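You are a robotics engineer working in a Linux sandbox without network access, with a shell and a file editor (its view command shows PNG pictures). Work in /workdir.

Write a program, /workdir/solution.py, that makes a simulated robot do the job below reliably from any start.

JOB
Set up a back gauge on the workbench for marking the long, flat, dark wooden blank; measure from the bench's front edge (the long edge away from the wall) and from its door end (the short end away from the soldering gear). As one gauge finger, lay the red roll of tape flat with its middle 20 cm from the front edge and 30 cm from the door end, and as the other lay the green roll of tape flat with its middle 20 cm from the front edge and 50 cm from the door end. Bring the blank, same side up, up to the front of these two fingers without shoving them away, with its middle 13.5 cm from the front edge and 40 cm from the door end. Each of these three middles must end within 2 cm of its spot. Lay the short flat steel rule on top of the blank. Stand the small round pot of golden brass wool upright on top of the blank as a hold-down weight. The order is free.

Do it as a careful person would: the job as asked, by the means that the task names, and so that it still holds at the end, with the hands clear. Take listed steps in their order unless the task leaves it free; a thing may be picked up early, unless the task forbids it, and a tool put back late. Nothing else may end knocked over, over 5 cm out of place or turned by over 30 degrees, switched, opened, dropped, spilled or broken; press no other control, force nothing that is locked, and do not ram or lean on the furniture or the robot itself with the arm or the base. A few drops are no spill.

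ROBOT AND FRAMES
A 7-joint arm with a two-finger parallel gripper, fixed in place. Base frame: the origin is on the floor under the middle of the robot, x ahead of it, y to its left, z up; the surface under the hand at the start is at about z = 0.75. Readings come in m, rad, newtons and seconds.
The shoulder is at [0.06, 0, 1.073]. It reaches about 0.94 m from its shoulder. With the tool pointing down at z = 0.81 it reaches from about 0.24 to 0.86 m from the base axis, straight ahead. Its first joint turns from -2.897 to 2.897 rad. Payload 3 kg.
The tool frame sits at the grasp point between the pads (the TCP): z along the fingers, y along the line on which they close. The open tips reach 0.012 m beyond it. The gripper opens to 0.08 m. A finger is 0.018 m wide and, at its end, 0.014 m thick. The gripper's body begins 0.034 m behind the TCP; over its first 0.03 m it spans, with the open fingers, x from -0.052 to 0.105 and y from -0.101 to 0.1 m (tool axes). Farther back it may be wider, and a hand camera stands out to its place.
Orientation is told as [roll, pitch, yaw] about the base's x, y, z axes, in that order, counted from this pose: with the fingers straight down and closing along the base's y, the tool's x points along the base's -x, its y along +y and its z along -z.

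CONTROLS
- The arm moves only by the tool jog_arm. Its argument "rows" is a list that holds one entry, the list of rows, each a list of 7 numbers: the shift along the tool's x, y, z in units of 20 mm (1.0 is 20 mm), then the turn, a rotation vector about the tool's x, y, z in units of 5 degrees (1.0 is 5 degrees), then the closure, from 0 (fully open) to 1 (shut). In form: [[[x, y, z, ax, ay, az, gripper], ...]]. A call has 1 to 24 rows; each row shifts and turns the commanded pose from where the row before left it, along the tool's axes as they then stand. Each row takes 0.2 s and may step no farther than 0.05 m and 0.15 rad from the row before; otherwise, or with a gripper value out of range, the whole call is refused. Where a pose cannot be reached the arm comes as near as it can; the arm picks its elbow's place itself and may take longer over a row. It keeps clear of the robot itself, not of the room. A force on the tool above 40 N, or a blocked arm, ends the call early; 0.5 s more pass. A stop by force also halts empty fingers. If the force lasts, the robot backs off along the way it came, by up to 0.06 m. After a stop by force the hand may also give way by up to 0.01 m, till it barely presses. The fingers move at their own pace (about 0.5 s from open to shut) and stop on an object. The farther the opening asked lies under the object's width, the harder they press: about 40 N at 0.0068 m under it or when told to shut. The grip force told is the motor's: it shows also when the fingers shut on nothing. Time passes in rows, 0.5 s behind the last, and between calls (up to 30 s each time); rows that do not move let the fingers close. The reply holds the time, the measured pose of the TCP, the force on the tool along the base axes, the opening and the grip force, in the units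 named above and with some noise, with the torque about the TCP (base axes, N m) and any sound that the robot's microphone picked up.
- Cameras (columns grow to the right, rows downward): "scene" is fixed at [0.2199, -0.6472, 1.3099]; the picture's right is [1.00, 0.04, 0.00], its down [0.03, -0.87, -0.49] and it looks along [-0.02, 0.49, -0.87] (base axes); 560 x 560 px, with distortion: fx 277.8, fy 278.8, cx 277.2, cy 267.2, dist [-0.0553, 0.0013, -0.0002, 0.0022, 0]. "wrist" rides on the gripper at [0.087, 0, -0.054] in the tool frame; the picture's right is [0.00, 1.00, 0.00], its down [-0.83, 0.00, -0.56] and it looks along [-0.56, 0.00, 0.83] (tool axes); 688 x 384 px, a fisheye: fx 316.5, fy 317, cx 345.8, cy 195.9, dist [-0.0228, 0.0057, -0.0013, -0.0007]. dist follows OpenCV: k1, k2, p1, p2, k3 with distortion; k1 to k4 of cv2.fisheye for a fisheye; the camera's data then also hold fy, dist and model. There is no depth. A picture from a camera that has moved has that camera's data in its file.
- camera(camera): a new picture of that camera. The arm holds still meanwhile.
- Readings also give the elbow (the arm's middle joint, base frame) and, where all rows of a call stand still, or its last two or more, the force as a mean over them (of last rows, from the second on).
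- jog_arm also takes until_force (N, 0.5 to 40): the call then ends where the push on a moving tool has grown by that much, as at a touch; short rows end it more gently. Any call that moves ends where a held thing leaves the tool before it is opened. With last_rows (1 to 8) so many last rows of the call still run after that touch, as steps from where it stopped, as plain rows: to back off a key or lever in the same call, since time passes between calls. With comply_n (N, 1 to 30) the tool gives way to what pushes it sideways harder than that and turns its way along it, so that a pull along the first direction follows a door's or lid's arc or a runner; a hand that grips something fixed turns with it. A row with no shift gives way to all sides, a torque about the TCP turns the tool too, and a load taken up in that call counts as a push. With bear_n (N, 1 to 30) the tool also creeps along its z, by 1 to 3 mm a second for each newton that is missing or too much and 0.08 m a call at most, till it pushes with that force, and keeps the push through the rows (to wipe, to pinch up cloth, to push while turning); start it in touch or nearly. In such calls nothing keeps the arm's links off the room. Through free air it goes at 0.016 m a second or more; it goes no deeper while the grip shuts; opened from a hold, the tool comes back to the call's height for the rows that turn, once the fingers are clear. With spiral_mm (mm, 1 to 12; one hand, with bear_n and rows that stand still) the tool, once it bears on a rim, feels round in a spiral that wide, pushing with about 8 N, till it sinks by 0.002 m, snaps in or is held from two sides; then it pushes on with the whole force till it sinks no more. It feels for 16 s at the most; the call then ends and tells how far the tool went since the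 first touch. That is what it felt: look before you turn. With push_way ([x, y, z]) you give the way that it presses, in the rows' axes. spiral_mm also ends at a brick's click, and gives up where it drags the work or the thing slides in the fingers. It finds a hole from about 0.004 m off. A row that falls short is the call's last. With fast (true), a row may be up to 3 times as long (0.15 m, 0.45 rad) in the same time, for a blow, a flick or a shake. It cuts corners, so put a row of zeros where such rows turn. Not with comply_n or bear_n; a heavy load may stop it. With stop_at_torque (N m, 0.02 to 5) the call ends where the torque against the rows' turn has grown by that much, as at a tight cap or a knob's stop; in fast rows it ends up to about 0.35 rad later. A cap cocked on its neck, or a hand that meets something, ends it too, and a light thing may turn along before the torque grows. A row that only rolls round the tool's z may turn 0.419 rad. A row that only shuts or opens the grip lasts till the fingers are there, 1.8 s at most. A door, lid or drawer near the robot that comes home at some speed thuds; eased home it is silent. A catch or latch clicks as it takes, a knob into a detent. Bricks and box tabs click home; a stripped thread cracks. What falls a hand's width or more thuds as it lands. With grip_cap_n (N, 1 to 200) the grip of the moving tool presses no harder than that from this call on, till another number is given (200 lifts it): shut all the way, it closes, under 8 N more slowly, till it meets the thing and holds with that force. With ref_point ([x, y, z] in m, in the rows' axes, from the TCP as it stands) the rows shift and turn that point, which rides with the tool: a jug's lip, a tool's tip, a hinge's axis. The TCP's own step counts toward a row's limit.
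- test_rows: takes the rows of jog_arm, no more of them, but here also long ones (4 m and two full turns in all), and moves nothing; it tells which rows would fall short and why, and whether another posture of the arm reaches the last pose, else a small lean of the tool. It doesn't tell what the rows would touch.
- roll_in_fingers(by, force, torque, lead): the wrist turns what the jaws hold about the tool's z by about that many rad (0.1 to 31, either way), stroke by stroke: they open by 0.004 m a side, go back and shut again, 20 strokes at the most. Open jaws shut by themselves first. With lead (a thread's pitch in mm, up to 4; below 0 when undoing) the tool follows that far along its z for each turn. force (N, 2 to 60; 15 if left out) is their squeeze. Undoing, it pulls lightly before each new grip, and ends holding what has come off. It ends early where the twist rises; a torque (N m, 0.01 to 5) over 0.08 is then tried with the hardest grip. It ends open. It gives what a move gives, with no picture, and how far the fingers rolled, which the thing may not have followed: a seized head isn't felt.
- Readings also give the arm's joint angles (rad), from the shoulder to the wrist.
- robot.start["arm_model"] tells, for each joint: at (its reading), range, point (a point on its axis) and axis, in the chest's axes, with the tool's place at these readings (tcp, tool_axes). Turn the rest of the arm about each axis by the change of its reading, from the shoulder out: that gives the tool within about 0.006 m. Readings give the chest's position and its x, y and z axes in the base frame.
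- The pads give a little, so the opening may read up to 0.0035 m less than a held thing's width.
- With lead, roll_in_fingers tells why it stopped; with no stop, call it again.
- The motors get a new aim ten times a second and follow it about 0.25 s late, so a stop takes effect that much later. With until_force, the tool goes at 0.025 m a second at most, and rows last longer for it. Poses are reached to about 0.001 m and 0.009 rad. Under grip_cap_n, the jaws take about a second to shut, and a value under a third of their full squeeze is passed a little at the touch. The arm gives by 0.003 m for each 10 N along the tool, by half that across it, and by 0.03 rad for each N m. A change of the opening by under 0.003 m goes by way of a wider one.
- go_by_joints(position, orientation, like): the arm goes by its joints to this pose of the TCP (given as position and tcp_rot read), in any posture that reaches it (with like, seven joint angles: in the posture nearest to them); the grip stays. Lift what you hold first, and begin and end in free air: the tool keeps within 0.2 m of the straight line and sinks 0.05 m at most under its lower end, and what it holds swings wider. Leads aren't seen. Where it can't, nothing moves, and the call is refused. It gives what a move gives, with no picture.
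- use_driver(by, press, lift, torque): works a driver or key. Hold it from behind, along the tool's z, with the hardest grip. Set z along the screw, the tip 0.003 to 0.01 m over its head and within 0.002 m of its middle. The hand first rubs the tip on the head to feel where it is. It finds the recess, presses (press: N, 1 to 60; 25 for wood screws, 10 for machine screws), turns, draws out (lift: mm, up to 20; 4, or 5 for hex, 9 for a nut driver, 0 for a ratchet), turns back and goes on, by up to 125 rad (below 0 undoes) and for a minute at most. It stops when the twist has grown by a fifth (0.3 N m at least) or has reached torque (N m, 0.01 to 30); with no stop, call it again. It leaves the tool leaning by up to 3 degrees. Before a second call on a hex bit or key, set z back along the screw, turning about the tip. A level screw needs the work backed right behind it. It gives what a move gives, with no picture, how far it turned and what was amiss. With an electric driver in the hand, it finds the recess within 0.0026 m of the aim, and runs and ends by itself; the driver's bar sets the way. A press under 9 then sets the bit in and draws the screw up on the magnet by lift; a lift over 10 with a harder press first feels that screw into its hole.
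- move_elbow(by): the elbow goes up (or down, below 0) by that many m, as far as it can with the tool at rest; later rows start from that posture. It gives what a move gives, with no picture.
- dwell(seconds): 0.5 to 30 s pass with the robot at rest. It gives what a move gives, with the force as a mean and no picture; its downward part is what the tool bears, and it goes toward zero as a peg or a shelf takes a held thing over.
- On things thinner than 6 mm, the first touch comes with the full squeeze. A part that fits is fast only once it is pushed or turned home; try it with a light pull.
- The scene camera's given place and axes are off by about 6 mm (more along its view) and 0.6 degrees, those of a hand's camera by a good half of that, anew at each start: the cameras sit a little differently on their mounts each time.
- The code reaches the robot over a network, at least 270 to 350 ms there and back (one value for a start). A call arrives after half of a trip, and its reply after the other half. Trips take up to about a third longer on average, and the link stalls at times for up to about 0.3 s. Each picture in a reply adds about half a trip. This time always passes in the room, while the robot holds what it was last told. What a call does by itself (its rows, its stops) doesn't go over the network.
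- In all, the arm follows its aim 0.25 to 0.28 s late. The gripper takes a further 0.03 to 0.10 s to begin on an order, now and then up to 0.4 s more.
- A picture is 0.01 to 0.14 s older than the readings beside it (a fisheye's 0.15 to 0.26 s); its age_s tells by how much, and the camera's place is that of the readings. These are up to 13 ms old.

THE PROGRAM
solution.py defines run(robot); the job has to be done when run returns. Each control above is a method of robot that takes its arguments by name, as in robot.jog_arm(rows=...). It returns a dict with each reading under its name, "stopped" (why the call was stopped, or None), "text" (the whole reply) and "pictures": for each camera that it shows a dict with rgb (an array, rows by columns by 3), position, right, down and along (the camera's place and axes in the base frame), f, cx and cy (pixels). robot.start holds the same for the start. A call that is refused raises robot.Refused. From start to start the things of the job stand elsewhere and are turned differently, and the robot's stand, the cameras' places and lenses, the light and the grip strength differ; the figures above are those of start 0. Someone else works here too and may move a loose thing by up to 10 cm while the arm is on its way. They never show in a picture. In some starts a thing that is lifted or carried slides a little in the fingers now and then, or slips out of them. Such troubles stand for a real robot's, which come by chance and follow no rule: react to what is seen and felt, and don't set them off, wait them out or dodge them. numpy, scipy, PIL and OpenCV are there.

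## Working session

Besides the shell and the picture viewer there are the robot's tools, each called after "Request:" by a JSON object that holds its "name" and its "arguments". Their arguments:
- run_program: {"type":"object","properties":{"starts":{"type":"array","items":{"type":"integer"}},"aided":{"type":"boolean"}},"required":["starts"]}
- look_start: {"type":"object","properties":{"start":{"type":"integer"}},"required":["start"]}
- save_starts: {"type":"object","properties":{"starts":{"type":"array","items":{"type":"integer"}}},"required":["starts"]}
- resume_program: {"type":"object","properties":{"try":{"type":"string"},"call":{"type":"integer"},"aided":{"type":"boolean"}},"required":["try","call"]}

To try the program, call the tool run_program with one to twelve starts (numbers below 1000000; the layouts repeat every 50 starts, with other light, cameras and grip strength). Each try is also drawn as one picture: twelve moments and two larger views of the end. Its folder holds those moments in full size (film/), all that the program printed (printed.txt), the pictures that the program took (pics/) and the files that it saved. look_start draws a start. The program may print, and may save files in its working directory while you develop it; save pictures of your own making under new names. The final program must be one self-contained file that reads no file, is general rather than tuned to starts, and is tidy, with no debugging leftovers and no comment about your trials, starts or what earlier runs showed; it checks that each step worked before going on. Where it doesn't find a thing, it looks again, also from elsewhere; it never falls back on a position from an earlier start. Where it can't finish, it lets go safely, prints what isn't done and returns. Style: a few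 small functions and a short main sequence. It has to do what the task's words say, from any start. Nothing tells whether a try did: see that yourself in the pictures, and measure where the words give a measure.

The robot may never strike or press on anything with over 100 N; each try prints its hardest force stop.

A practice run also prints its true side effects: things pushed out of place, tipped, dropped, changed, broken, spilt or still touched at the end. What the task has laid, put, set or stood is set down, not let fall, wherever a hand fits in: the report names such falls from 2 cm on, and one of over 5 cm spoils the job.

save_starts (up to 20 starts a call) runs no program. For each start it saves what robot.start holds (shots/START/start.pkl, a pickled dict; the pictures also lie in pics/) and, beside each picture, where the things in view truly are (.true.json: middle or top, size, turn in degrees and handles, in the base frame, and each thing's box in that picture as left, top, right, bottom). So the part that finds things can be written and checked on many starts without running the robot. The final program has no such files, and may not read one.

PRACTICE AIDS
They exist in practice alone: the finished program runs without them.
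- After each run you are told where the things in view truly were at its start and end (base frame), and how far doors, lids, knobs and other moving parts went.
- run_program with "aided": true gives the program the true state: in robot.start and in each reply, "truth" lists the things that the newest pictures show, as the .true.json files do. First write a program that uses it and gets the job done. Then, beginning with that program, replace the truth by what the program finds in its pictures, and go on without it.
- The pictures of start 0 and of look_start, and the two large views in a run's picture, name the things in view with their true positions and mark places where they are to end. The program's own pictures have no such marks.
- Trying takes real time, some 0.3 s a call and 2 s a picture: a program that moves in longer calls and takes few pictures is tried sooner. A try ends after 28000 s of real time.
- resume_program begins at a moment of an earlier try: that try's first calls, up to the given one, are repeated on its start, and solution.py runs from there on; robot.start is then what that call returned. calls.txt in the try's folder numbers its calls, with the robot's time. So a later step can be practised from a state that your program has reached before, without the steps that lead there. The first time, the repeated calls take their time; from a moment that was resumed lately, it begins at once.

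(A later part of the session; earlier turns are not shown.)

Request:
{"name": "run_program", "arguments": {"starts": [56,67,50,73,70,75], "aided": true}}

```text
start 56: the program ran to its end; ended at 286 s after 156 calls; force stops 0; side effects: none; picture: runs/025_start56/film.png
truly, at the start (base frame, m): insulating tape middle [0.38, 0.57, 0.759], turned 0.0 degrees; workbench front top [0.42, 0.37, 0.75], turned 0.0 degrees; insulating tape middle [0.28, 0.57, 0.759], turned 0.0 degrees; dark timber offcut middle [0.743, 0.363, 0.765], turned 0.0 degrees; steel rule middle [0.47, 0.59, 0.751], turned 0.0 degrees; brass wool tip cleaner middle [0.503, 0.519, 0.763], turned -3.0 degrees
truly, at the end (base frame, m): insulating tape middle [0.199, 0.44, 0.759], turned 0.0 degrees; workbench front top [0.42, 0.37, 0.75], turned 0.0 degrees; insulating tape middle [0.399, 0.443, 0.759], turned 0.0 degrees; dark timber offcut middle [0.301, 0.381, 0.765], turned 2.0 degrees; steel rule middle [0.37, 0.383, 0.776], turned 2.0 degrees; brass wool tip cleaner middle [0.269, 0.379, 0.788], turned -2.0 degrees; tweezers leg middle [0.34, 0.714, 0.755], turned to -0.0 degrees (shut 0.0, open 4.0); steel tweezers middle [0.342, 0.703, 0.751], turned -83.0 degrees; desoldering pump middle [0.175, 0.673, 0.759], turned 55.0 degrees; player front panel middle [0.578, 0.672, 0.789], turned 85.0 degrees; pump plunger middle [0.199, 0.708, 0.763], slid to 0.034 (shut 0.0, open 0.036); red lead plug middle [0.508, 0.727, 0.789], turned -23.0 degrees; black lead plug middle [0.492, 0.734, 0.789], turned -23.0 degrees; blown fuse middle [0.28, 0.738, 0.756], turned 76.0 degrees; red test probe middle [0.396, 0.746, 0.755], turned -65.0 degrees; large cross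 screwdriver middle [0.624, 0.624, 0.795], turned -88.0 degrees
truly, parts that move: pump plunger slides from 0 (shut) to 36 (open) mm: 34 at the start, 34 to 34 on the way, 34 at the end; tweezers leg turns from 0 (shut) to 4 (open) degrees: -0 at the start, -0 to -0 on the way, -0 at the end; narrow ribbon cable turns from -12 (shut) to 80 (open) degrees: 2 at the start, 2 to 2 on the way, 2 at the end; pump release button slides from 0 (shut) to 2 (open) mm: -0 at the start, -0 to -0 on the way, -0 at the end; meter dial turns from 0 (shut) to 180 (open) degrees: 90 at the start, 90 to 90 on the way, 90 at the end; wide ribbon cable turns from -12 (shut) to 80 (open) degrees: -0 at the start, -0 to -0 on the way, -0 at the end
end t=286 pics=42 cpu=16  front0.29/0.13 bench[-1.2, 1.3] red gre bla pot rul

start 67: the program ran to its end; ended at 292 s after 155 calls; force stops 0; side effects: none; picture: runs/025_start67/film.png
truly, at the start (base frame, m): insulating tape middle [0.675, 0.185, 0.759], turned 58.0 degrees; workbench front top [0.47, 0.13, 0.75], turned -90.0 degrees; insulating tape middle [0.64, 0.286, 0.759], turned -78.0 degrees; dark timber offcut middle [0.5, -0.086, 0.765], turned -90.0 degrees; steel rule middle [0.69, 0.08, 0.751], turned -90.0 degrees; brass wool tip cleaner middle [0.699, 0.076, 0.764], turned -146.0 degrees; player front panel middle [0.772, -0.028, 0.789], turned -5.0 degrees; large cross screwdriver middle [0.724, -0.074, 0.795], turned -178.0 degrees; red lead plug middle [0.827, 0.042, 0.789], turned -113.0 degrees; black lead plug middle [0.834, 0.058, 0.789], turned -113.0 degrees; player top cover middle [0.787, -0.12, 0.765], turned -95.0 degrees
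truly, at the end (base frame, m): insulating tape middle [0.543, 0.353, 0.759], turned 58.0 degrees; workbench front top [0.47, 0.13, 0.75], turned -90.0 degrees; insulating tape middle [0.543, 0.154, 0.759], turned -78.0 degrees; dark timber offcut middle [0.481, 0.25, 0.765], turned -88.0 degrees; steel rule middle [0.483, 0.181, 0.776], turned -88.0 degrees; brass wool tip cleaner middle [0.48, 0.282, 0.788], turned -130.0 degrees; tweezers leg middle [0.814, 0.21, 0.755], turned to -0.0 degrees (shut 0.0, open 4.0); steel tweezers middle [0.803, 0.208, 0.751], turned -173.0 degrees; desoldering pump middle [0.773, 0.375, 0.759], turned -35.0 degrees; player front panel middle [0.772, -0.028, 0.789], turned -5.0 degrees; pump plunger middle [0.808, 0.351, 0.763], slid to 0.034 (shut 0.0, open 0.036); red lead plug middle [0.827, 0.042, 0.789], turned -113.0 degrees; black lead plug middle [0.834, 0.058, 0.789], turned -113.0 degrees; blown fuse middle [0.838, 0.27, 0.756], turned -14.0 degrees; red test probe middle [0.846, 0.154, 0.755], turned -155.0 degrees; large cross screwdriver middle [0.724, -0.074, 0.795], turned -178.0 degrees
truly, parts that move: tweezers leg turns from 0 (shut) to 4 (open) degrees: -0 at the start, -0 to -0 on the way, -0 at the end; meter dial turns from 0 (shut) to 180 (open) degrees: 90 at the start, 90 to 90 on the way, 90 at the end; pump plunger slides from 0 (shut) to 36 (open) mm: 34 at the start, 34 to 34 on the way, 34 at the end; pump release button slides from 0 (shut) to 2 (open) mm: -0 at the start, -0 to -0 on the way, -0 at the end; narrow ribbon cable turns from -12 (shut) to 80 (open) degrees: 2 at the start, 2 to 2 on the way, 2 at the end; wide ribbon cable turns from -12 (shut) to 80 (open) degrees: -0 at the start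, -0 to -0 on the way, -0 at the end
end t=292 pics=43 cpu=17  front0.40/0.15 bench[-2.8, 2.0] red gre bla pot rul

start 50: the program ran to its end; ended at 298 s after 163 calls; force stops 0; side effects: none; picture: runs/025_start50/film.png
truly, at the start (base frame, m): insulating tape middle [0.27, -0.62, 0.759], turned 180.0 degrees; workbench front top [0.23, -0.42, 0.75], turned 180.0 degrees; insulating tape middle [0.351, -0.607, 0.759], turned -174.0 degrees; dark timber offcut middle [0.069, -0.385, 0.765], turned 180.0 degrees; steel rule middle [0.18, -0.64, 0.751], turned 180.0 degrees; brass wool tip cleaner middle [0.159, -0.669, 0.764], turned -101.0 degrees; player front panel middle [0.072, -0.722, 0.789], turned -95.0 degrees; large cross screwdriver middle [0.026, -0.674, 0.795], turned 92.0 degrees; player top cover middle [-0.02, -0.737, 0.765], turned 175.0 degrees; red lead plug middle [0.142, -0.777, 0.789], turned 157.0 degrees; black lead plug middle [0.158, -0.784, 0.789], turned 157.0 degrees; white vape middle [-0.052, -0.784, 0.791], turned -166.0 degrees; oval cap middle [0.002, -0.815, 0.792], turned 158.0 degrees; meter dial middle [0.141, -0.824, 0.796], turned to 90.0 degrees (shut 0.0, open 180.0); multimeter middle [0.134, -0.842, 0.787], turned 157.0 degrees; select button middle [0.103, -0.878, 0.817], slid to -0.0 (shut 0.0, open 0.002)
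truly, at the end (base frame, m): insulating tape middle [0.454, -0.492, 0.759], turned -180.0 degrees; workbench front top [0.23, -0.42, 0.75], turned 180.0 degrees; insulating tape middle [0.254, -0.493, 0.759], turned -174.0 degrees; dark timber offcut middle [0.35, -0.432, 0.765], turned -178.0 degrees; steel rule middle [0.281, -0.434, 0.776], turned 2.0 degrees; brass wool tip cleaner middle [0.385, -0.431, 0.788], turned -84.0 degrees; tweezers leg middle [0.309, -0.765, 0.755], turned to -0.0 degrees (shut 0.0, open 4.0); steel tweezers middle [0.308, -0.753, 0.751], turned 97.0 degrees; desoldering pump middle [0.475, -0.723, 0.759], turned -125.0 degrees; player front panel middle [0.072, -0.722, 0.789], turned -95.0 degrees; pump plunger middle [0.451, -0.758, 0.763], slid to 0.034 (shut 0.0, open 0.036); red lead plug middle [0.142, -0.777, 0.789], turned 157.0 degrees; black lead plug middle [0.158, -0.784, 0.789], turned 157.0 degrees; blown fuse middle [0.369, -0.788, 0.756], turned -104.0 degrees; red test probe middle [0.254, -0.796, 0.755], turned 115.0 degrees; large cross screwdriver middle [0.026, -0.674, 0.795], turned 92.0 degrees
truly, parts that move: meter dial turns from 0 (shut) to 180 (open) degrees: 90 at the start, 90 to 90 on the way, 90 at the end; select button slides from 0 (shut) to 2 (open) mm: -0 at the start, -0 to -0 on the way, -0 at the end; tweezers leg turns from 0 (shut) to 4 (open) degrees: -0 at the start, -0 to -0 on the way, -0 at the end; pump plunger slides from 0 (shut) to 36 (open) mm: 34 at the start, 34 to 34 on the way, 34 at the end; pump release button slides from 0 (shut) to 2 (open) mm: -0 at the start, -0 to -0 on the way, -0 at the end; narrow ribbon cable turns from -12 (shut) to 80 (open) degrees: 2 at the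 start, 2 to 2 on the way, 2 at the end; wide ribbon cable turns from -12 (shut) to 80 (open) degrees: -0 at the start, -0 to -0 on the way, -0 at the end; volume shaft turns from 0 (shut) to 270 (open) degrees: 0 at the start, 0 to 0 on the way, 0 at the end
end t=298 pics=45 cpu=18  front0.57/0.13 bench[-3.7, 2.3] red gre moved:bla bla pot rul

start 73: the program ran to its end; ended at 331 s after 181 calls; force stops 0; side effects: none; picture: runs/025_start73/film.png
truly, at the start (base frame, m): insulating tape middle [0.665, -0.283, 0.759], turned -135.0 degrees; workbench front top [0.495, -0.17, 0.75], turned -135.0 degrees; insulating tape middle [0.717, -0.194, 0.759], turned -124.0 degrees; dark timber offcut middle [0.21, -0.341, 0.765], turned -135.0 degrees; steel rule middle [0.615, -0.361, 0.751], turned -135.0 degrees; brass wool tip cleaner middle [0.551, -0.382, 0.764], turned -135.0 degrees; player front panel middle [0.597, -0.495, 0.789], turned -50.0 degrees; large cross screwdriver middle [0.531, -0.494, 0.795], turned 137.0 degrees; player top cover middle [0.542, -0.571, 0.765], turned -140.0 degrees; red lead plug middle [0.685, -0.484, 0.789], turned -158.0 degrees; white vape middle [0.554, -0.627, 0.791], turned -121.0 degrees; black lead plug middle [0.702, -0.478, 0.789], turned -158.0 degrees; soldering iron middle [0.327, -0.688, 0.789], turned -45.0 degrees; oval cap middle [0.613, -0.61, 0.792], turned -157.0 degrees; meter dial middle [0.718, -0.518, 0.796], turned to 90.0 degrees (shut 0.0, open 180.0)
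truly, at the end (base frame, m): insulating tape middle [0.704, -0.063, 0.759], turned -135.0 degrees; workbench front top [0.495, -0.17, 0.75], turned -135.0 degrees; insulating tape middle [0.562, -0.205, 0.759], turned -124.0 degrees; dark timber offcut middle [0.589, -0.09, 0.765], turned -133.0 degrees; steel rule middle [0.541, -0.142, 0.776], turned 47.0 degrees; brass wool tip cleaner middle [0.609, -0.068, 0.788], turned -120.0 degrees; tweezers leg middle [0.795, -0.357, 0.755], turned to -0.0 degrees (shut 0.0, open 4.0); steel tweezers middle [0.786, -0.35, 0.751], turned 142.0 degrees; desoldering pump middle [0.883, -0.211, 0.759], turned -80.0 degrees; player front panel middle [0.597, -0.495, 0.789], turned -50.0 degrees; pump plunger middle [0.89, -0.252, 0.763], slid to 0.034 (shut 0.0, open 0.036); red lead plug middle [0.685, -0.484, 0.789], turned -158.0 degrees; black lead plug middle [0.702, -0.478, 0.789], turned -158.0 degrees; blown fuse middle [0.854, -0.331, 0.756], turned -59.0 degrees; red test probe middle [0.778, -0.418, 0.755], turned 160.0 degrees; large cross screwdriver middle [0.531, -0.494, 0.795], turned 137.0 degrees
truly, parts that move: meter dial turns from 0 (shut) to 180 (open) degrees: 90 at the start, 90 to 90 on the way, 90 at the end; tweezers leg turns from 0 (shut) to 4 (open) degrees: -0 at the start, -0 to -0 on the way, -0 at the end; pump plunger slides from 0 (shut) to 36 (open) mm: 34 at the start, 34 to 34 on the way, 34 at the end; pump release button slides from 0 (shut) to 2 (open) mm: -0 at the start, -0 to -0 on the way, -0 at the end; narrow ribbon cable turns from -12 (shut) to 80 (open) degrees: 2 at the start, 2 to 2 on the way, 2 at the end; select button slides from 0 (shut) to 2 (open) mm: -0 at the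 start, -0 to -0 on the way, -0 at the end; wide ribbon cable turns from -12 (shut) to 80 (open) degrees: -0 at the start, -0 to -0 on the way, -0 at the end
end t=331 pics=48 cpu=18  front0.65/0.14 bench[-3.0, 1.8] red LOST red gre bla pot rul

start 70: the program ran to its end; ended at 333 s after 176 calls; force stops 0; side effects: none; picture: runs/025_start70/film.png
truly, at the start (base frame, m): insulating tape middle [0.27, 0.598, 0.759], turned -121.0 degrees; workbench front top [0.17, 0.424, 0.75], turned -45.0 degrees; insulating tape middle [0.212, 0.665, 0.759], turned -45.0 degrees; dark timber offcut middle [0.462, 0.18, 0.765], turned -45.0 degrees; steel rule middle [0.35, 0.527, 0.751], turned -131.0 degrees; brass wool tip cleaner middle [0.382, 0.481, 0.763], turned -45.0 degrees; player front panel middle [0.495, 0.527, 0.789], turned 40.0 degrees; large cross screwdriver middle [0.493, 0.46, 0.795], turned -133.0 degrees; player top cover middle [0.57, 0.472, 0.765], turned -50.0 degrees; red lead plug middle [0.484, 0.614, 0.789], turned -68.0 degrees; black lead plug middle [0.477, 0.631, 0.789], turned -68.0 degrees; white vape middle [0.626, 0.483, 0.791], turned -31.0 degrees
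truly, at the end (base frame, m): insulating tape middle [0.06, 0.633, 0.759], turned -121.0 degrees; workbench front top [0.17, 0.424, 0.75], turned -45.0 degrees; insulating tape middle [0.201, 0.494, 0.759], turned -45.0 degrees; dark timber offcut middle [0.09, 0.519, 0.765], turned -43.0 degrees; steel rule middle [0.14, 0.469, 0.776], turned 137.0 degrees; brass wool tip cleaner middle [0.067, 0.54, 0.788], turned -13.0 degrees; tweezers leg middle [0.357, 0.724, 0.755], turned to -0.0 degrees (shut 0.0, open 4.0); steel tweezers middle [0.35, 0.715, 0.751], turned -128.0 degrees; desoldering pump middle [0.21, 0.812, 0.759], turned 10.0 degrees; pump release button middle [0.229, 0.816, 0.771], slid to -0.0 (shut 0.0, open 0.002); player front panel middle [0.495, 0.527, 0.789], turned 40.0 degrees; pump plunger middle [0.252, 0.82, 0.763], slid to 0.034 (shut 0.0, open 0.036); red lead plug middle [0.484, 0.614, 0.789], turned -68.0 degrees; black lead plug middle [0.477, 0.631, 0.789], turned -68.0 degrees; blown fuse middle [0.331, 0.783, 0.756], turned 31.0 degrees; red test probe middle [0.418, 0.707, 0.755], turned -110.0 degrees
truly, parts that move: meter dial turns from 0 (shut) to 180 (open) degrees: 90 at the start, 90 to 90 on the way, 90 at the end; tweezers leg turns from 0 (shut) to 4 (open) degrees: -0 at the start, -0 to -0 on the way, -0 at the end; pump release button slides from 0 (shut) to 2 (open) mm: -0 at the start, -0 to -0 on the way, -0 at the end; pump plunger slides from 0 (shut) to 36 (open) mm: 34 at the start, 34 to 34 on the way, 34 at the end; narrow ribbon cable turns from -12 (shut) to 80 (open) degrees: 2 at the start, 2 to 2 on the way, 2 at the end; select button slides from 0 (shut) to 2 (open) mm: -0 at the start, -0 to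 -0 on the way, -0 at the end
end t=332 pics=47 cpu=20  front0.36/0.14 bench[-5.0, 0.1] red gre bla pot drag rul

start 75: the program ran to its end; ended at 291 s after 157 calls; force stops 0; side effects: none; picture: runs/025_start75/film.png
truly, at the start (base frame, m): insulating tape middle [0.67, 0.22, 0.759], turned -90.0 degrees; workbench front top [0.47, 0.18, 0.75], turned -90.0 degrees; insulating tape middle [0.67, 0.32, 0.759], turned -90.0 degrees; dark timber offcut middle [0.392, 0.131, 0.765], turned -90.0 degrees; steel rule middle [0.69, 0.13, 0.751], turned -90.0 degrees; brass wool tip cleaner middle [0.72, 0.115, 0.764], turned -6.0 degrees; player front panel middle [0.772, 0.022, 0.789], turned -5.0 degrees; large cross screwdriver middle [0.724, -0.024, 0.795], turned -178.0 degrees; red lead plug middle [0.827, 0.092, 0.789], turned -113.0 degrees; black lead plug middle [0.834, 0.108, 0.789], turned -113.0 degrees; tweezers leg middle [0.814, 0.26, 0.755], turned to -0.0 degrees (shut 0.0, open 4.0); steel tweezers middle [0.803, 0.258, 0.751], turned -173.0 degrees; player top cover middle [0.787, -0.07, 0.765], turned -95.0 degrees
truly, at the end (base frame, m): insulating tape middle [0.541, 0.404, 0.759], turned -90.0 degrees; workbench front top [0.47, 0.18, 0.75], turned -90.0 degrees; insulating tape middle [0.541, 0.204, 0.759], turned -90.0 degrees; dark timber offcut middle [0.48, 0.302, 0.765], turned -88.0 degrees; steel rule middle [0.481, 0.233, 0.776], turned 92.0 degrees; brass wool tip cleaner middle [0.477, 0.335, 0.788], turned 10.0 degrees; tweezers leg middle [0.814, 0.26, 0.755], turned to -0.0 degrees (shut 0.0, open 4.0); desoldering pump middle [0.773, 0.425, 0.759], turned -35.0 degrees; steel tweezers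 middle [0.803, 0.258, 0.751], turned -173.0 degrees; player front panel middle [0.772, 0.022, 0.789], turned -5.0 degrees; pump plunger middle [0.808, 0.401, 0.763], slid to 0.034 (shut 0.0, open 0.036); red lead plug middle [0.827, 0.092, 0.789], turned -113.0 degrees; black lead plug middle [0.834, 0.108, 0.789], turned -113.0 degrees; blown fuse middle [0.838, 0.32, 0.756], turned -14.0 degrees; red test probe middle [0.846, 0.204, 0.755], turned -155.0 degrees; red test lead middle [0.866, 0.195, 0.763]
truly, parts that move: tweezers leg turns from 0 (shut) to 4 (open) degrees: -0 at the start, -0 to -0 on the way, -0 at the end; meter dial turns from 0 (shut) to 180 (open) degrees: 90 at the start, 90 to 90 on the way, 90 at the end; pump plunger slides from 0 (shut) to 36 (open) mm: 34 at the start, 34 to 34 on the way, 34 at the end; pump release button slides from 0 (shut) to 2 (open) mm: -0 at the start, -0 to -0 on the way, -0 at the end; narrow ribbon cable turns from -12 (shut) to 80 (open) degrees: 2 at the start, 2 to 2 on the way, 2 at the end; wide ribbon cable turns from -12 (shut) to 80 (open) degrees: -0 at the start, -0 to -0 on the way, -0 at the end
end t=291 pics=43 cpu=17  front0.41/0.12 bench[-3.1, 1.6] red gre bla pot rul
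```

```bash
cd /workdir/runs; for r in 019* 02[0-35]*; do echo "$r $(tail -1 $r/printed.txt | sed 's/.*cpu=[0-9]* *//; s/front[0-9./]* //; s/bench\[[^]]*\]//')"; done; grep -h -E "^(mount|front|corner)" 025*/log.txt | tr '\n' ';'
```

```text
019_start0  red gre bla pot rul
019_start22  red gre bla pot LOST pot rul LOST drag rul LOST rul
019_start8  moved:red red gre bla STOPPED bla pot LOST pot drag rul LOST moved:rul moved:rul moved:rul moved:rul moved:rul moved:rul moved:rul moved:rul
020_start1  red gre bla pot rul
020_start18  red gre bla pot rul
020_start20  red gre gre bla pot drag rul
020_start21  red gre bla pot rul
020_start24  red gre bla pot rul
020_start6  red gre bla pot rul
021_start10  red gre bla pot rul
021_start15  red gre moved:bla bla pot rul
021_start2  red gre bla pot rul
021_start22  red moved:gre gre gre bla pot rul LOST drag rul
021_start3  red gre bla pot rul
021_start8  red gre bla bla pot drag rul
022_start11  red gre bla pot rul
022_start12  red gre moved:bla bla pot rul
022_start13  red moved:gre gre bla pot rul
022_start5  red red gre bla pot rul
022_start7  red gre bla pot rul
022_start9  red gre bla pot rul
023_start14  red gre bla pot rul
023_start16  red gre bla pot rul
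023_start17 
023_start19  red gre bla pot rul
023_start26  red gre bla pot rul
023_start27  red gre bla pot rul
023_start28  red gre bla pot rul
023_start29  red gre bla STOPPED bla STOPPED bla pot rul LOST rul
025_start50  red gre moved:bla bla pot rul
025_start56  red gre bla pot rul
025_start67  red gre bla pot rul
025_start70  red gre bla pot drag rul
025_start73  red LOST red gre bla pot rul
025_start75  red gre bla pot rul
front 0.57 alt 0.13 0.004 0.0;corner 0.05 (0.757 0.003) -0.3;corner 0.10 (0.492 0.004) -0.3;corner 0.09 (0.288 0.003) -0.2;corner 0.66 (-0.003 0.004) -0.2;mount 16 [-4.   0.   6.3  7.3 -0.9 -1.4] scatter 0.41;corner 0.21 (-0.004 0.002) 0.0;front 0.29 alt 0.13 0.014 -2.0;corner 0.09 (0.215 -0.001) 0.3;corner 0.67 (-0.003 -0.001) 0.1;mount 16 [ 1.3  0.9  3.1 -5.3  4.   3.4] scatter 0.44;corner 0.25 (-0.001 0.001) 0.1;front 0.40 alt 0.15 0.002 0.0;corner 0.06 (0.682 0.002) 0.1;corner 0.12 (0.425 0.001) 0.1;corner 0.06 (0.408 0.001) 0.1;corner 0.63 (-0.004 0.001) 0.1;mount 17 [-0.6 -0.6 -5.3 -4.2  0.9 -0.3] scatter 0.29;corner 0.24 (-0.002 0.001) 0.1;front 0.36 alt 0.14 0.004 -1.0;corner 0.11 (1.042 0.002) -0.1;corner 0.17 (0.426 0.003) -0.0;corner 0.11 (0.285 0.003) -0.0;corner 0.59 (-0.002 0.002) 0.0;mount 17 [-0.7  1.9  0.4 -1.1 -1.   1.9] scatter 0.45;corner 0.20 (-0.004 -0.001) 0.3;front 0.65 alt 0.14 0.002 1.0;corner 0.08 (0.700 0.002) 0.3;corner 0.14 (0.497 0.001) 0.3;corner 0.10 (0.211 -0.000) 0.3;corner 0.65 (-0.004 -0.001) 0.3;mount 16 [-1.1 -0.6  1.9  3.2 -1.8 -6.5] scatter 0.36;corner 0.22 (-0.002 0.001) 0.1;front 0.41 alt 0.12 0.010 0.0;corner 0.10 (0.757 0.003) 0.2;corner 0.14 (0.494 0.002) 0.1;corner 0.11 (0.298 0.002) 0.0;corner 0.66 (-0.003 0.001) 0.2;mount 16 [ 1.4  1.5  1.6 -1.9 -1.5 -0.7] scatter 0.33;corner 0.21 (-0.003 0.002) 0.0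;
```

Request:
{"name": "run_program", "arguments": {"starts": [30,31,32,33,34,35,36,37,38,39]}}

```text
start 30: the program ran to its end; ended at 301 s after 157 calls; force stops 0; side effects: none; picture: runs/026_start30/film.png
truly, at the start (base frame, m): insulating tape middle [0.374, 0.681, 0.759], turned 138.0 degrees; workbench front top [0.24, 0.495, 0.75], turned -45.0 degrees; insulating tape middle [0.283, 0.736, 0.759], turned -45.0 degrees; dark timber offcut middle [0.354, 0.381, 0.765], turned -45.0 degrees; steel rule middle [0.431, 0.615, 0.751], turned -45.0 degrees; brass wool tip cleaner middle [0.453, 0.61, 0.764], turned -96.0 degrees; player front panel middle [0.565, 0.597, 0.789], turned 40.0 degrees
truly, at the end (base frame, m): insulating tape middle [0.133, 0.705, 0.759], turned 138.0 degrees; workbench front top [0.24, 0.495, 0.75], turned -45.0 degrees; insulating tape middle [0.276, 0.561, 0.759], turned -45.0 degrees; dark timber offcut middle [0.163, 0.586, 0.765], turned -43.0 degrees; steel rule middle [0.212, 0.538, 0.776], turned 137.0 degrees; brass wool tip cleaner middle [0.139, 0.608, 0.788], turned -80.0 degrees; tweezers leg middle [0.427, 0.795, 0.755], turned to -0.0 degrees (shut 0.0, open 4.0); steel tweezers middle [0.42, 0.786, 0.751], turned -128.0 degrees; desoldering pump middle [0.281, 0.883, 0.759], turned 10.0 degrees; player front panel middle [0.565, 0.597, 0.789], turned 40.0 degrees; pump plunger middle [0.322, 0.89, 0.763], slid to 0.034 (shut 0.0, open 0.036); red lead plug middle [0.555, 0.685, 0.789], turned -68.0 degrees; black lead plug middle [0.548, 0.702, 0.789], turned -68.0 degrees; blown fuse middle [0.402, 0.854, 0.756], turned 31.0 degrees; red test probe middle [0.489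, 0.778, 0.755], turned -110.0 degrees; large cross screwdriver middle [0.564, 0.531, 0.795], turned -133.0 degrees
truly, parts that move: tweezers leg turns from 0 (shut) to 4 (open) degrees: -0 at the start, -0 to -0 on the way, -0 at the end; pump plunger slides from 0 (shut) to 36 (open) mm: 34 at the start, 34 to 34 on the way, 34 at the end; pump release button slides from 0 (shut) to 2 (open) mm: -0 at the start, -0 to -0 on the way, -0 at the end; meter dial turns from 0 (shut) to 180 (open) degrees: 90 at the start, 90 to 90 on the way, 90 at the end; narrow ribbon cable turns from -12 (shut) to 80 (open) degrees: 2 at the start, 2 to 2 on the way, 2 at the end
end t=301 pics=43 cpu=16  front0.62/0.14 red gre bla pot rul

start 31: the program ran to its end; ended at 283 s after 158 calls; force stops 0; side effects: none; picture: runs/026_start31/film.png
truly, at the start (base frame, m): insulating tape middle [0.283, 0.594, 0.759], turned -45.0 degrees; workbench front top [0.17, 0.424, 0.75], turned -45.0 degrees; insulating tape middle [0.194, 0.64, 0.759], turned -31.0 degrees; dark timber offcut middle [0.276, 0.217, 0.765], turned -45.0 degrees; steel rule middle [0.361, 0.545, 0.751], turned -45.0 degrees; brass wool tip cleaner middle [0.347, 0.544, 0.764], turned 33.0 degrees; desoldering pump middle [0.211, 0.812, 0.759], turned 10.0 degrees; tweezers leg middle [0.357, 0.724, 0.755], turned to -0.0 degrees (shut 0.0, open 4.0)
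truly, at the end (base frame, m): insulating tape middle [0.063, 0.633, 0.759], turned -45.0 degrees; workbench front top [0.17, 0.424, 0.75], turned -45.0 degrees; insulating tape middle [0.203, 0.493, 0.759], turned -31.0 degrees; dark timber offcut middle [0.092, 0.517, 0.765], turned -43.0 degrees; steel rule middle [0.14, 0.468, 0.776], turned 136.0 degrees; brass wool tip cleaner middle [0.069, 0.541, 0.788], turned 50.0 degrees; tweezers leg middle [0.357, 0.724, 0.755], turned to -0.0 degrees (shut 0.0, open 4.0); desoldering pump middle [0.211, 0.812, 0.759], turned 10.0 degrees; steel tweezers middle [0.35, 0.715, 0.751], turned -128.0 degrees; player front panel middle [0.495, 0.526, 0.789], turned 40.0 degrees; pump plunger middle [0.252, 0.82, 0.763], slid to 0.034 (shut 0.0, open 0.036); red lead plug middle [0.484, 0.614, 0.789], turned -68.0 degrees; black lead plug middle [0.478, 0.631, 0.789], turned -68.0 degrees; blown fuse middle [0.331, 0.783, 0.756], turned 31.0 degrees; red test probe middle [0.418, 0.707, 0.755], turned -110.0 degrees; large cross screwdriver middle [0.494, 0.46, 0.795], turned -133.0 degrees
truly, parts that move: tweezers leg turns from 0 (shut) to 4 (open) degrees: -0 at the start, -0 to -0 on the way, -0 at the end; meter dial turns from 0 (shut) to 180 (open) degrees: 90 at the start, 90 to 90 on the way, 90 at the end; pump plunger slides from 0 (shut) to 36 (open) mm: 34 at the start, 34 to 34 on the way, 34 at the end; pump release button slides from 0 (shut) to 2 (open) mm: -0 at the start, -0 to -0 on the way, -0 at the end; narrow ribbon cable turns from -12 (shut) to 80 (open) degrees: 2 at the start, 2 to 2 on the way, 2 at the end; wide ribbon cable turns from -12 (shut) to 80 (open) degrees: -0 at the start, -0 to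 -0 on the way, -0 at the end; volume shaft turns from 0 (shut) to 270 (open) degrees: 0 at the start, 0 to 0 on the way, 0 at the end
end t=283 pics=43 cpu=17  front0.33/0.14 red gre bla pot rul

start 32: the program ran to its end; ended at 320 s after 178 calls; force stops 0; side effects: none; picture: runs/026_start32/film.png
truly, at the start (base frame, m): insulating tape middle [0.325, 0.58, 0.759], turned -61.0 degrees; workbench front top [0.205, 0.389, 0.75], turned -45.0 degrees; insulating tape middle [0.247, 0.629, 0.759], turned -45.0 degrees; dark timber offcut middle [0.147, 0.302, 0.765], turned -45.0 degrees; steel rule middle [0.396, 0.509, 0.751], turned -45.0 degrees; brass wool tip cleaner middle [0.392, 0.5, 0.764], turned 36.0 degrees
truly, at the end (base frame, m): insulating tape middle [0.098, 0.597, 0.759], turned -61.0 degrees; workbench front top [0.205, 0.389, 0.75], turned -45.0 degrees; insulating tape middle [0.239, 0.455, 0.759], turned -45.0 degrees; dark timber offcut middle [0.127, 0.481, 0.765], turned -43.0 degrees; steel rule middle [0.176, 0.433, 0.776], turned 137.0 degrees; brass wool tip cleaner middle [0.103, 0.506, 0.788], turned 67.0 degrees; tweezers leg middle [0.392, 0.689, 0.755], turned to -0.0 degrees (shut 0.0, open 4.0); steel tweezers middle [0.385, 0.68, 0.751], turned -128.0 degrees; desoldering pump middle [0.246, 0.777, 0.759], turned 10.0 degrees; player front panel middle [0.53, 0.491, 0.789], turned 40.0 degrees; pump plunger middle [0.287, 0.784, 0.763], slid to 0.034 (shut 0.0, open 0.036); red lead plug middle [0.52, 0.579, 0.789], turned -68.0 degrees; black lead plug middle [0.513, 0.596, 0.789], turned -68.0 degrees; blown fuse middle [0.367, 0.748, 0.756], turned 31.0 degrees; red test probe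 middle [0.454, 0.672, 0.755], turned -110.0 degrees; large cross screwdriver middle [0.529, 0.424, 0.795], turned -133.0 degrees
truly, parts that move: meter dial turns from 0 (shut) to 180 (open) degrees: 90 at the start, 90 to 90 on the way, 90 at the end; tweezers leg turns from 0 (shut) to 4 (open) degrees: -0 at the start, -0 to -0 on the way, -0 at the end; pump plunger slides from 0 (shut) to 36 (open) mm: 34 at the start, 34 to 34 on the way, 34 at the end; narrow ribbon cable turns from -12 (shut) to 80 (open) degrees: 2 at the start, 2 to 2 on the way, 2 at the end; pump release button slides from 0 (shut) to 2 (open) mm: -0 at the start, -0 to -0 on the way, -0 at the end; wide ribbon cable turns from -12 (shut) to 80 (open) degrees: -0 at the start, -0 to -0 on the way, -0 at the end
end t=320 pics=46 cpu=18  front0.37/0.15 red gre bla bla pot rul

start 33: the program crashed; ended at 19 s after 12 calls; force stops 0; side effects: none; picture: runs/026_start33/film.png
truly, at the start (base frame, m): insulating tape middle [0.227, 0.624, 0.759], turned -177.0 degrees; workbench front top [0.134, 0.46, 0.75], turned -45.0 degrees; insulating tape middle [0.177, 0.7, 0.759], turned -45.0 degrees; dark timber offcut middle [0.19, 0.288, 0.765], turned -45.0 degrees; steel rule middle [0.325, 0.58, 0.751], turned -45.0 degrees; brass wool tip cleaner middle [0.31, 0.582, 0.764], turned 175.0 degrees
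truly, at the end (base frame, m): insulating tape middle [0.227, 0.624, 0.759], turned -177.0 degrees; workbench front top [0.134, 0.46, 0.75], turned -45.0 degrees; insulating tape middle [0.177, 0.7, 0.759], turned -45.0 degrees; dark timber offcut middle [0.19, 0.288, 0.765], turned -45.0 degrees; steel rule middle [0.325, 0.58, 0.751], turned -45.0 degrees; brass wool tip cleaner middle [0.31, 0.582, 0.764], turned 175.0 degrees
solution.py:259: RuntimeWarning: invalid value encountered in scalar divide
  contrast, xy = peak(votes / np.maximum(count, enough), points[rows].mean(axis=1), 0.8)
Traceback (most recent call last):
  File "solution.py", line 826, in run
    _run(robot);sc=_L['sc']
    ~~~~^^^^^^^
  File "solution.py", line 802, in run
    scene.survey()
    ~~~~~~~~~~~~^^
  File "solution.py", line 834, in _s
    _survey(self);B=_L['B']
    ~~~~~~~^^^^^^
  File "solution.py", line 432, in survey
    self.bench = self.find_bench()
                 ~~~~~~~~~~~~~~~^^
  File "solution.py", line 450, in find_bench
    front = self.fit_front(front)
  File "solution.py", line 461, in fit_front
    line = best_edge(views, lines, 0.45, 12 * step, step)[1]
           ~~~~~~~~~^^^^^^^^^^^^^^^^^^^^^^^^^^^^^^^^^^^^^
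  File "solution.py", line 893, in best_edge
    r=_be(views,lines,*a);B=_L['B']
  File "solution.py", line 264, in best_edge
    return max((match_edge(views, line, *search) for line in lines), key=lambda fit: fit[0])
  File "solution.py", line 264, in <genexpr>
    return max((match_edge(views, line, *search) for line in lines), key=lambda fit: fit[0])
                ~~~~~~~~~~^^^^^^^^^^^^^^^^^^^^^^
  File "solution.py", line 247, in match_edge
    points, votes, count = line.grid(along, across + max(depths) * step, step), 0.0, 0
                           ~~~~~~~~~^^^^^^^^^^^^^^^^^^^^^^^^^^^^^^^^^^^^^^^^^^
  File "solution.py", line 77, in grid
    return self.at(*np.meshgrid(*(step * np.arange(-round(half / step), round(half / step) + 1)
           ~~~~~~~^^^^^^^^^^^^^^^^^^^^^^^^^^^^^^^^^^^^^^^^^^^^^^^^^^^^^^^^^^^^^^^^^^^^^^^^^^^^^
  File "solution.py", line 66, in at
    return (self.xy + np.multiply.outer(along, unit(self.angle))
            ~~~~~~~~^~~~~~~~~~~~~~~~~~~~~~~~~~~~~~~~~~~~~~~~~~~~
ValueError: operands could not be broadcast together with shapes (25,25,2) (33,451,2)

start 34: the program ran to its end; ended at 394 s after 208 calls; force stops 0; side effects: none; picture: runs/026_start34/film.png
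truly, at the start (base frame, m): insulating tape middle [0.283, 0.665, 0.759], turned -45.0 degrees; workbench front top [0.17, 0.495, 0.75], turned -45.0 degrees; insulating tape middle [0.198, 0.716, 0.759], turned -51.0 degrees; dark timber offcut middle [0.177, 0.35, 0.765], turned -45.0 degrees; steel rule middle [0.361, 0.615, 0.751], turned -45.0 degrees; brass wool tip cleaner middle [0.332, 0.547, 0.763], turned 60.0 degrees; player front panel middle [0.495, 0.597, 0.789], turned 40.0 degrees; large cross screwdriver middle [0.494, 0.531, 0.795], turned -133.0 degrees; red lead plug middle [0.484, 0.685, 0.789], turned -68.0 degrees; black lead plug middle [0.478, 0.702, 0.789], turned -68.0 degrees; tweezers leg middle [0.357, 0.795, 0.755], turned to -0.0 degrees (shut 0.0, open 4.0); player top cover middle [0.571, 0.542, 0.765], turned -50.0 degrees; steel tweezers middle [0.35, 0.786, 0.751], turned -128.0 degrees; meter dial middle [0.518, 0.718, 0.796], turned to 90.0 degrees (shut 0.0, open 180.0); red test lead middle [0.439, 0.785, 0.763]; red test probe middle [0.418, 0.778, 0.755], turned -110.0 degrees
truly, at the end (base frame, m): insulating tape middle [0.066, 0.697, 0.759], turned -42.0 degrees; workbench front top [0.17, 0.495, 0.75], turned -45.0 degrees; insulating tape middle [0.202, 0.56, 0.759], turned -51.0 degrees; dark timber offcut middle [0.091, 0.586, 0.765], turned -43.0 degrees; steel rule middle [0.14, 0.536, 0.776], turned 137.0 degrees; brass wool tip cleaner middle [0.068, 0.608, 0.788], turned 87.0 degrees; tweezers leg middle [0.357, 0.795, 0.755], turned to -0.0 degrees (shut 0.0, open 4.0); steel tweezers middle [0.35, 0.786, 0.751], turned -128.0 degrees; desoldering pump middle [0.211, 0.883, 0.759], turned 10.0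 degrees; player front panel middle [0.495, 0.597, 0.789], turned 40.0 degrees; pump release button middle [0.229, 0.886, 0.771], slid to -0.0 (shut 0.0, open 0.002); red lead plug middle [0.484, 0.685, 0.789], turned -68.0 degrees; black lead plug middle [0.478, 0.702, 0.789], turned -68.0 degrees; pump plunger middle [0.252, 0.89, 0.763], slid to 0.034 (shut 0.0, open 0.036); blown fuse middle [0.331, 0.854, 0.756], turned 31.0 degrees; red test probe middle [0.418, 0.778, 0.755], turned -110.0 degrees
truly, parts that move: tweezers leg turns from 0 (shut) to 4 (open) degrees: -0 at the start, -0 to -0 on the way, -0 at the end; meter dial turns from 0 (shut) to 180 (open) degrees: 90 at the start, 90 to 90 on the way, 90 at the end; pump release button slides from 0 (shut) to 2 (open) mm: -0 at the start, -0 to -0 on the way, -0 at the end; pump plunger slides from 0 (shut) to 36 (open) mm: 34 at the start, 34 to 34 on the way, 34 at the end; narrow ribbon cable turns from -12 (shut) to 80 (open) degrees: 2 at the start, 2 to 2 on the way, 2 at the end; wide ribbon cable turns from -12 (shut) to 80 (open) degrees: -0 at the start, -0 to -0 on the way, -0 at the end
end t=394 pics=53 cpu=24  front0.58/0.13 red:NOPICK red gre bla pot rul LOST drag rul

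start 35: the program ran to its end; ended at 302 s after 164 calls; force stops 0; side effects: none; picture: runs/026_start35/film.png
truly, at the start (base frame, m): insulating tape middle [0.264, 0.665, 0.759], turned -127.0 degrees; workbench front top [0.17, 0.495, 0.75], turned -45.0 degrees; insulating tape middle [0.212, 0.735, 0.759], turned -45.0 degrees; dark timber offcut middle [0.519, 0.221, 0.765], turned -45.0 degrees; steel rule middle [0.361, 0.615, 0.751], turned -45.0 degrees; brass wool tip cleaner middle [0.367, 0.592, 0.764], turned -58.0 degrees
truly, at the end (base frame, m): insulating tape middle [0.062, 0.706, 0.759], turned -127.0 degrees; workbench front top [0.17, 0.495, 0.75], turned -45.0 degrees; insulating tape middle [0.205, 0.563, 0.759], turned -45.0 degrees; dark timber offcut middle [0.093, 0.589, 0.765], turned -43.0 degrees; steel rule middle [0.143, 0.541, 0.776], turned 137.0 degrees; brass wool tip cleaner middle [0.069, 0.61, 0.788], turned -26.0 degrees; tweezers leg middle [0.357, 0.795, 0.755], turned to -0.0 degrees (shut 0.0, open 4.0); steel tweezers middle [0.35, 0.786, 0.751], turned -128.0 degrees; desoldering pump middle [0.211, 0.883, 0.759], turned 10.0 degrees; player front panel middle [0.495, 0.597, 0.789], turned 40.0 degrees; pump plunger middle [0.252, 0.89, 0.763], slid to 0.034 (shut 0.0, open 0.036); red lead plug middle [0.484, 0.685, 0.789], turned -68.0 degrees; black lead plug middle [0.478, 0.702, 0.789], turned -68.0 degrees; blown fuse middle [0.331, 0.854, 0.756], turned 31.0 degrees; red test probe middle [0.418, 0.778, 0.755], turned -110.0 degrees; large cross screwdriver middle [0.494, 0.531, 0.795], turned -133.0 degrees
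truly, parts that move: station power switch turns from -12 (shut) to 12 (open) degrees: -12 at the start, -12 to -12 on the way, -12 at the end; temperature dial turns from -125 (shut) to 125 (open) degrees: -125 at the start, -125 to -125 on the way, -125 at the end; tweezers leg turns from 0 (shut) to 4 (open) degrees: -0 at the start, -0 to -0 on the way, -0 at the end; meter dial turns from 0 (shut) to 180 (open) degrees: 90 at the start, 90 to 90 on the way, 90 at the end; pump plunger slides from 0 (shut) to 36 (open) mm: 34 at the start, 34 to 34 on the way, 34 at the end; pump release button slides from 0 (shut) to 2 (open) mm: -0 at the start, -0 to -0 on the way, -0 at the end; narrow ribbon cable turns from -12 (shut) to 80 (open) degrees: 2 at the start, 2 to 2 on the way, 2 at the end; wide ribbon cable turns from -12 (shut) to 80 (open) degrees: -0 at the start, -0 to -0 on the way, -0 at the end
end t=302 pics=45 cpu=17  REACH front0.33/0.18 red gre bla pot rul

start 36: the program ran to its end; ended at 514 s after 286 calls; force stops 0; side effects: none; picture: runs/026_start36/film.png
truly, at the start (base frame, m): insulating tape middle [0.304, 0.693, 0.759], turned -129.0 degrees; workbench front top [0.205, 0.53, 0.75], turned -45.0 degrees; insulating tape middle [0.243, 0.757, 0.759], turned 140.0 degrees; dark timber offcut middle [0.527, 0.208, 0.765], turned -45.0 degrees; steel rule middle [0.407, 0.684, 0.751], turned 140.0 degrees; brass wool tip cleaner middle [0.417, 0.629, 0.764], turned 38.0 degrees
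truly, at the end (base frame, m): insulating tape middle [0.097, 0.738, 0.759], turned -129.0 degrees; workbench front top [0.205, 0.53, 0.75], turned -45.0 degrees; insulating tape middle [0.238, 0.598, 0.759], turned 140.0 degrees; dark timber offcut middle [0.125, 0.623, 0.765], turned -43.0 degrees; steel rule middle [0.39, 0.665, 0.751], turned 154.0 degrees; brass wool tip cleaner middle [0.101, 0.645, 0.788], turned 69.0 degrees; red lead plug middle [0.519, 0.72, 0.789], turned -68.0 degrees; black lead plug middle [0.513, 0.737, 0.789], turned -68.0 degrees; player front panel middle [0.53, 0.632, 0.789], turned 40.0 degrees; meter dial middle [0.553, 0.753, 0.796], turned to 90.0 degrees (shut 0.0, open 180.0); large cross screwdriver middle [0.529, 0.566, 0.795], turned -133.0 degrees; red test lead middle [0.46, 0.812, 0.761]; multimeter middle [0.571, 0.761, 0.787], turned -68.0 degrees; tweezers leg middle [0.392, 0.83, 0.755], turned to -0.0 degrees (shut 0.0, open 4.0); black test probe middle [0.472, 0.804, 0.755], turned -110.0 degrees; red test probe middle [0.453, 0.813, 0.755], turned -110.0 degrees
truly, parts that move: station power switch turns from -12 (shut) to 12 (open) degrees: -12 at the start, -12 to -12 on the way, -12 at the end; temperature dial turns from -125 (shut) to 125 (open) degrees: -125 at the start, -125 to -125 on the way, -125 at the end; tweezers leg turns from 0 (shut) to 4 (open) degrees: -0 at the start, -0 to -0 on the way, -0 at the end; meter dial turns from 0 (shut) to 180 (open) degrees: 90 at the start, 90 to 90 on the way, 90 at the end; pump release button slides from 0 (shut) to 2 (open) mm: -0 at the start, -0 to -0 on the way, -0 at the end; pump plunger slides from 0 (shut) to 36 (open) mm: 34 at the start,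 34 to 34 on the way, 34 at the end; narrow ribbon cable turns from -12 (shut) to 80 (open) degrees: 2 at the start, 2 to 2 on the way, 2 at the end
Stopped: the rule could not be put in place. Not done: rule
end t=514 pics=66 cpu=29  front0.48/0.15 red gre bla pot rul:NOPICK rul:NOPICK rul:NOPICK rul:NOPICK rul:NOPICK rul:NOPICK rul:NOPICK rul:NOPICK rul:NOPICK rul:NOPICK

start 37: the program ran to its end; ended at 322 s after 171 calls; force stops 0; side effects: none; picture: runs/026_start37/film.png
truly, at the start (base frame, m): insulating tape middle [0.283, 0.665, 0.759], turned -45.0 degrees; workbench front top [0.17, 0.495, 0.75], turned -45.0 degrees; insulating tape middle [0.181, 0.724, 0.759], turned 133.0 degrees; dark timber offcut middle [0.311, 0.269, 0.765], turned -45.0 degrees; steel rule middle [0.361, 0.615, 0.751], turned -45.0 degrees; brass wool tip cleaner middle [0.355, 0.603, 0.764], turned 84.0 degrees; soldering iron middle [0.688, 0.327, 0.789], turned 45.0 degrees; solder reel middle [0.717, 0.253, 0.761], turned 45.0 degrees; iron stand middle [0.696, 0.335, 0.779], turned -45.0 degrees; iron cord middle [0.786, 0.19, 0.755]; cleaning dish middle [0.694, 0.437, 0.76], turned -45.0 degrees; player top cover middle [0.571, 0.542, 0.765], turned -50.0 degrees
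truly, at the end (base frame, m): insulating tape middle [0.064, 0.703, 0.759], turned -48.0 degrees; workbench front top [0.17, 0.495, 0.75], turned -45.0 degrees; insulating tape middle [0.205, 0.562, 0.759], turned 133.0 degrees; dark timber offcut middle [0.094, 0.587, 0.765], turned -43.0 degrees; steel rule middle [0.145, 0.538, 0.776], turned 137.0 degrees; brass wool tip cleaner middle [0.07, 0.61, 0.788], turned 115.0 degrees; tweezers leg middle [0.357, 0.795, 0.755], turned to -0.0 degrees (shut 0.0, open 4.0); steel tweezers middle [0.35, 0.786, 0.751], turned -128.0 degrees; desoldering pump middle [0.211, 0.883, 0.759], turned 10.0 degrees; player front panel middle [0.495, 0.597, 0.789], turned 40.0 degrees; pump release button middle [0.229, 0.886, 0.771], slid to -0.0 (shut 0.0, open 0.002); red lead plug middle [0.484, 0.685, 0.789], turned -68.0 degrees; black lead plug middle [0.478, 0.702, 0.789], turned -68.0 degrees; pump plunger middle [0.252, 0.89, 0.763], slid to 0.034 (shut 0.0, open 0.036); blown fuse middle [0.331, 0.854, 0.756], turned 31.0 degrees; red test probe middle [0.418, 0.778, 0.755], turned -110.0 degrees
truly, parts that move: station power switch turns from -12 (shut) to 12 (open) degrees: -12 at the start, -12 to -12 on the way, -12 at the end; tweezers leg turns from 0 (shut) to 4 (open) degrees: -0 at the start, -0 to -0 on the way, -0 at the end; meter dial turns from 0 (shut) to 180 (open) degrees: 90 at the start, 90 to 90 on the way, 90 at the end; pump release button slides from 0 (shut) to 2 (open) mm: -0 at the start, -0 to -0 on the way, -0 at the end; pump plunger slides from 0 (shut) to 36 (open) mm: 34 at the start, 34 to 34 on the way, 34 at the end; narrow ribbon cable turns from -12 (shut) to 80 (open) degrees: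 2 at the start, 2 to 2 on the way, 2 at the end; wide ribbon cable turns from -12 (shut) to 80 (open) degrees: -0 at the start, -0 to -0 on the way, -0 at the end
end t=322 pics=49 cpu=19  front0.57/0.18 moved:red red gre bla pot rul

start 38: the program ran to its end; ended at 296 s after 160 calls; force stops 0; side effects: none; picture: runs/026_start38/film.png
truly, at the start (base frame, m): insulating tape middle [0.318, 0.629, 0.759], turned -45.0 degrees; workbench front top [0.205, 0.46, 0.75], turned -45.0 degrees; insulating tape middle [0.262, 0.701, 0.759], turned 164.0 degrees; dark timber offcut middle [0.433, 0.161, 0.765], turned -45.0 degrees; steel rule middle [0.396, 0.58, 0.751], turned -45.0 degrees; brass wool tip cleaner middle [0.402, 0.589, 0.764], turned -80.0 degrees
truly, at the end (base frame, m): insulating tape middle [0.097, 0.668, 0.759], turned -45.0 degrees; workbench front top [0.205, 0.46, 0.75], turned -45.0 degrees; insulating tape middle [0.239, 0.528, 0.759], turned 165.0 degrees; dark timber offcut middle [0.129, 0.552, 0.765], turned -42.0 degrees; steel rule middle [0.181, 0.503, 0.776], turned 137.0 degrees; brass wool tip cleaner middle [0.106, 0.575, 0.788], turned -63.0 degrees; tweezers leg middle [0.392, 0.759, 0.755], turned to -0.0 degrees (shut 0.0, open 4.0); steel tweezers middle [0.385, 0.751, 0.751], turned -128.0 degrees; desoldering pump middle [0.246, 0.848, 0.759], turned 10.0 degrees; player front panel middle [0.53, 0.562, 0.789], turned 40.0 degrees; pump release button middle [0.265, 0.851, 0.771], slid to -0.0 (shut 0.0, open 0.002); red lead plug middle [0.52, 0.65, 0.789], turned -68.0 degrees; black lead plug middle [0.513, 0.666, 0.789], turned -68.0 degrees; pump plunger middle [0.287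, 0.855, 0.763], slid to 0.034 (shut 0.0, open 0.036); blown fuse middle [0.367, 0.819, 0.756], turned 31.0 degrees; red test probe middle [0.454, 0.743, 0.755], turned -110.0 degrees
truly, parts that move: meter dial turns from 0 (shut) to 180 (open) degrees: 90 at the start, 90 to 90 on the way, 90 at the end; tweezers leg turns from 0 (shut) to 4 (open) degrees: -0 at the start, -0 to -0 on the way, -0 at the end; pump release button slides from 0 (shut) to 2 (open) mm: -0 at the start, -0 to -0 on the way, -0 at the end; pump plunger slides from 0 (shut) to 36 (open) mm: 34 at the start, 34 to 34 on the way, 34 at the end; narrow ribbon cable turns from -12 (shut) to 80 (open) degrees: 2 at the start, 2 to 2 on the way, 2 at the end
end t=296 pics=44 cpu=16  front0.57/0.16 red gre bla pot rul

start 39: the program ran to its end; ended at 399 s after 216 calls; force stops 0; side effects: timber offcut was dropped, not set down; picture: runs/026_start39/film.png
truly, at the start (base frame, m): insulating tape middle [0.389, 0.629, 0.759], turned -45.0 degrees; workbench front top [0.276, 0.46, 0.75], turned -45.0 degrees; insulating tape middle [0.318, 0.7, 0.759], turned -45.0 degrees; dark timber offcut middle [0.586, 0.225, 0.765], turned -45.0 degrees; steel rule middle [0.467, 0.58, 0.751], turned -45.0 degrees; brass wool tip cleaner middle [0.488, 0.516, 0.764], turned -45.0 degrees; desoldering pump middle [0.316, 0.848, 0.759], turned 10.0 degrees; pump release button middle [0.335, 0.851, 0.771], slid to -0.0 (shut 0.0, open 0.002)
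truly, at the end (base frame, m): insulating tape middle [0.167, 0.67, 0.759], turned -45.0 degrees; workbench front top [0.276, 0.46, 0.75], turned -45.0 degrees; insulating tape middle [0.309, 0.527, 0.759], turned -45.0 degrees; dark timber offcut middle [0.197, 0.553, 0.765], turned -42.0 degrees; steel rule middle [0.247, 0.505, 0.776], turned -43.0 degrees; brass wool tip cleaner middle [0.174, 0.575, 0.788], turned -29.0 degrees; tweezers leg middle [0.463, 0.76, 0.755], turned to -0.0 degrees (shut 0.0, open 4.0); steel tweezers middle [0.456, 0.751, 0.751], turned -128.0 degrees; desoldering pump middle [0.316, 0.848, 0.759], turned 10.0 degrees; pump release button middle [0.335, 0.851, 0.771], slid to -0.0 (shut 0.0, open 0.002); player front panel middle [0.601, 0.562, 0.789], turned 40.0 degrees; pump plunger middle [0.358, 0.855, 0.763], slid to 0.034 (shut 0.0, open 0.036); red lead plug middle [0.59, 0.65, 0.789], turned -68.0 degrees; black lead plug middle [0.583, 0.667, 0.789], turned -68.0 degrees; blown fuse middle [0.437, 0.819, 0.756], turned 31.0 degrees; red test probe middle [0.524, 0.743, 0.755], turned -110.0 degrees
truly, parts that move: pump release button slides from 0 (shut) to 2 (open) mm: -0 at the start, -0 to -0 on the way, -0 at the end; tweezers leg turns from 0 (shut) to 4 (open) degrees: -0 at the start, -0 to -0 on the way, -0 at the end; pump plunger slides from 0 (shut) to 36 (open) mm: 34 at the start, 34 to 34 on the way, 34 at the end; meter dial turns from 0 (shut) to 180 (open) degrees: 90 at the start, 90 to 90 on the way, 90 at the end; narrow ribbon cable turns from -12 (shut) to 80 (open) degrees: 2 at the start, 2 to 2 on the way, 2 at the end; select button slides from 0 (shut) to 2 (open) mm: -0 at the start, -0 to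 -0 on the way, -0 at the end; wide ribbon cable turns from -12 (shut) to 80 (open) degrees: -0 at the start, -0 to -0 on the way, -0 at the end
end t=399 pics=54 cpu=26  front0.54/0.14 red gre bla STOPPED bla LOST bla pot rul LOST rul
```

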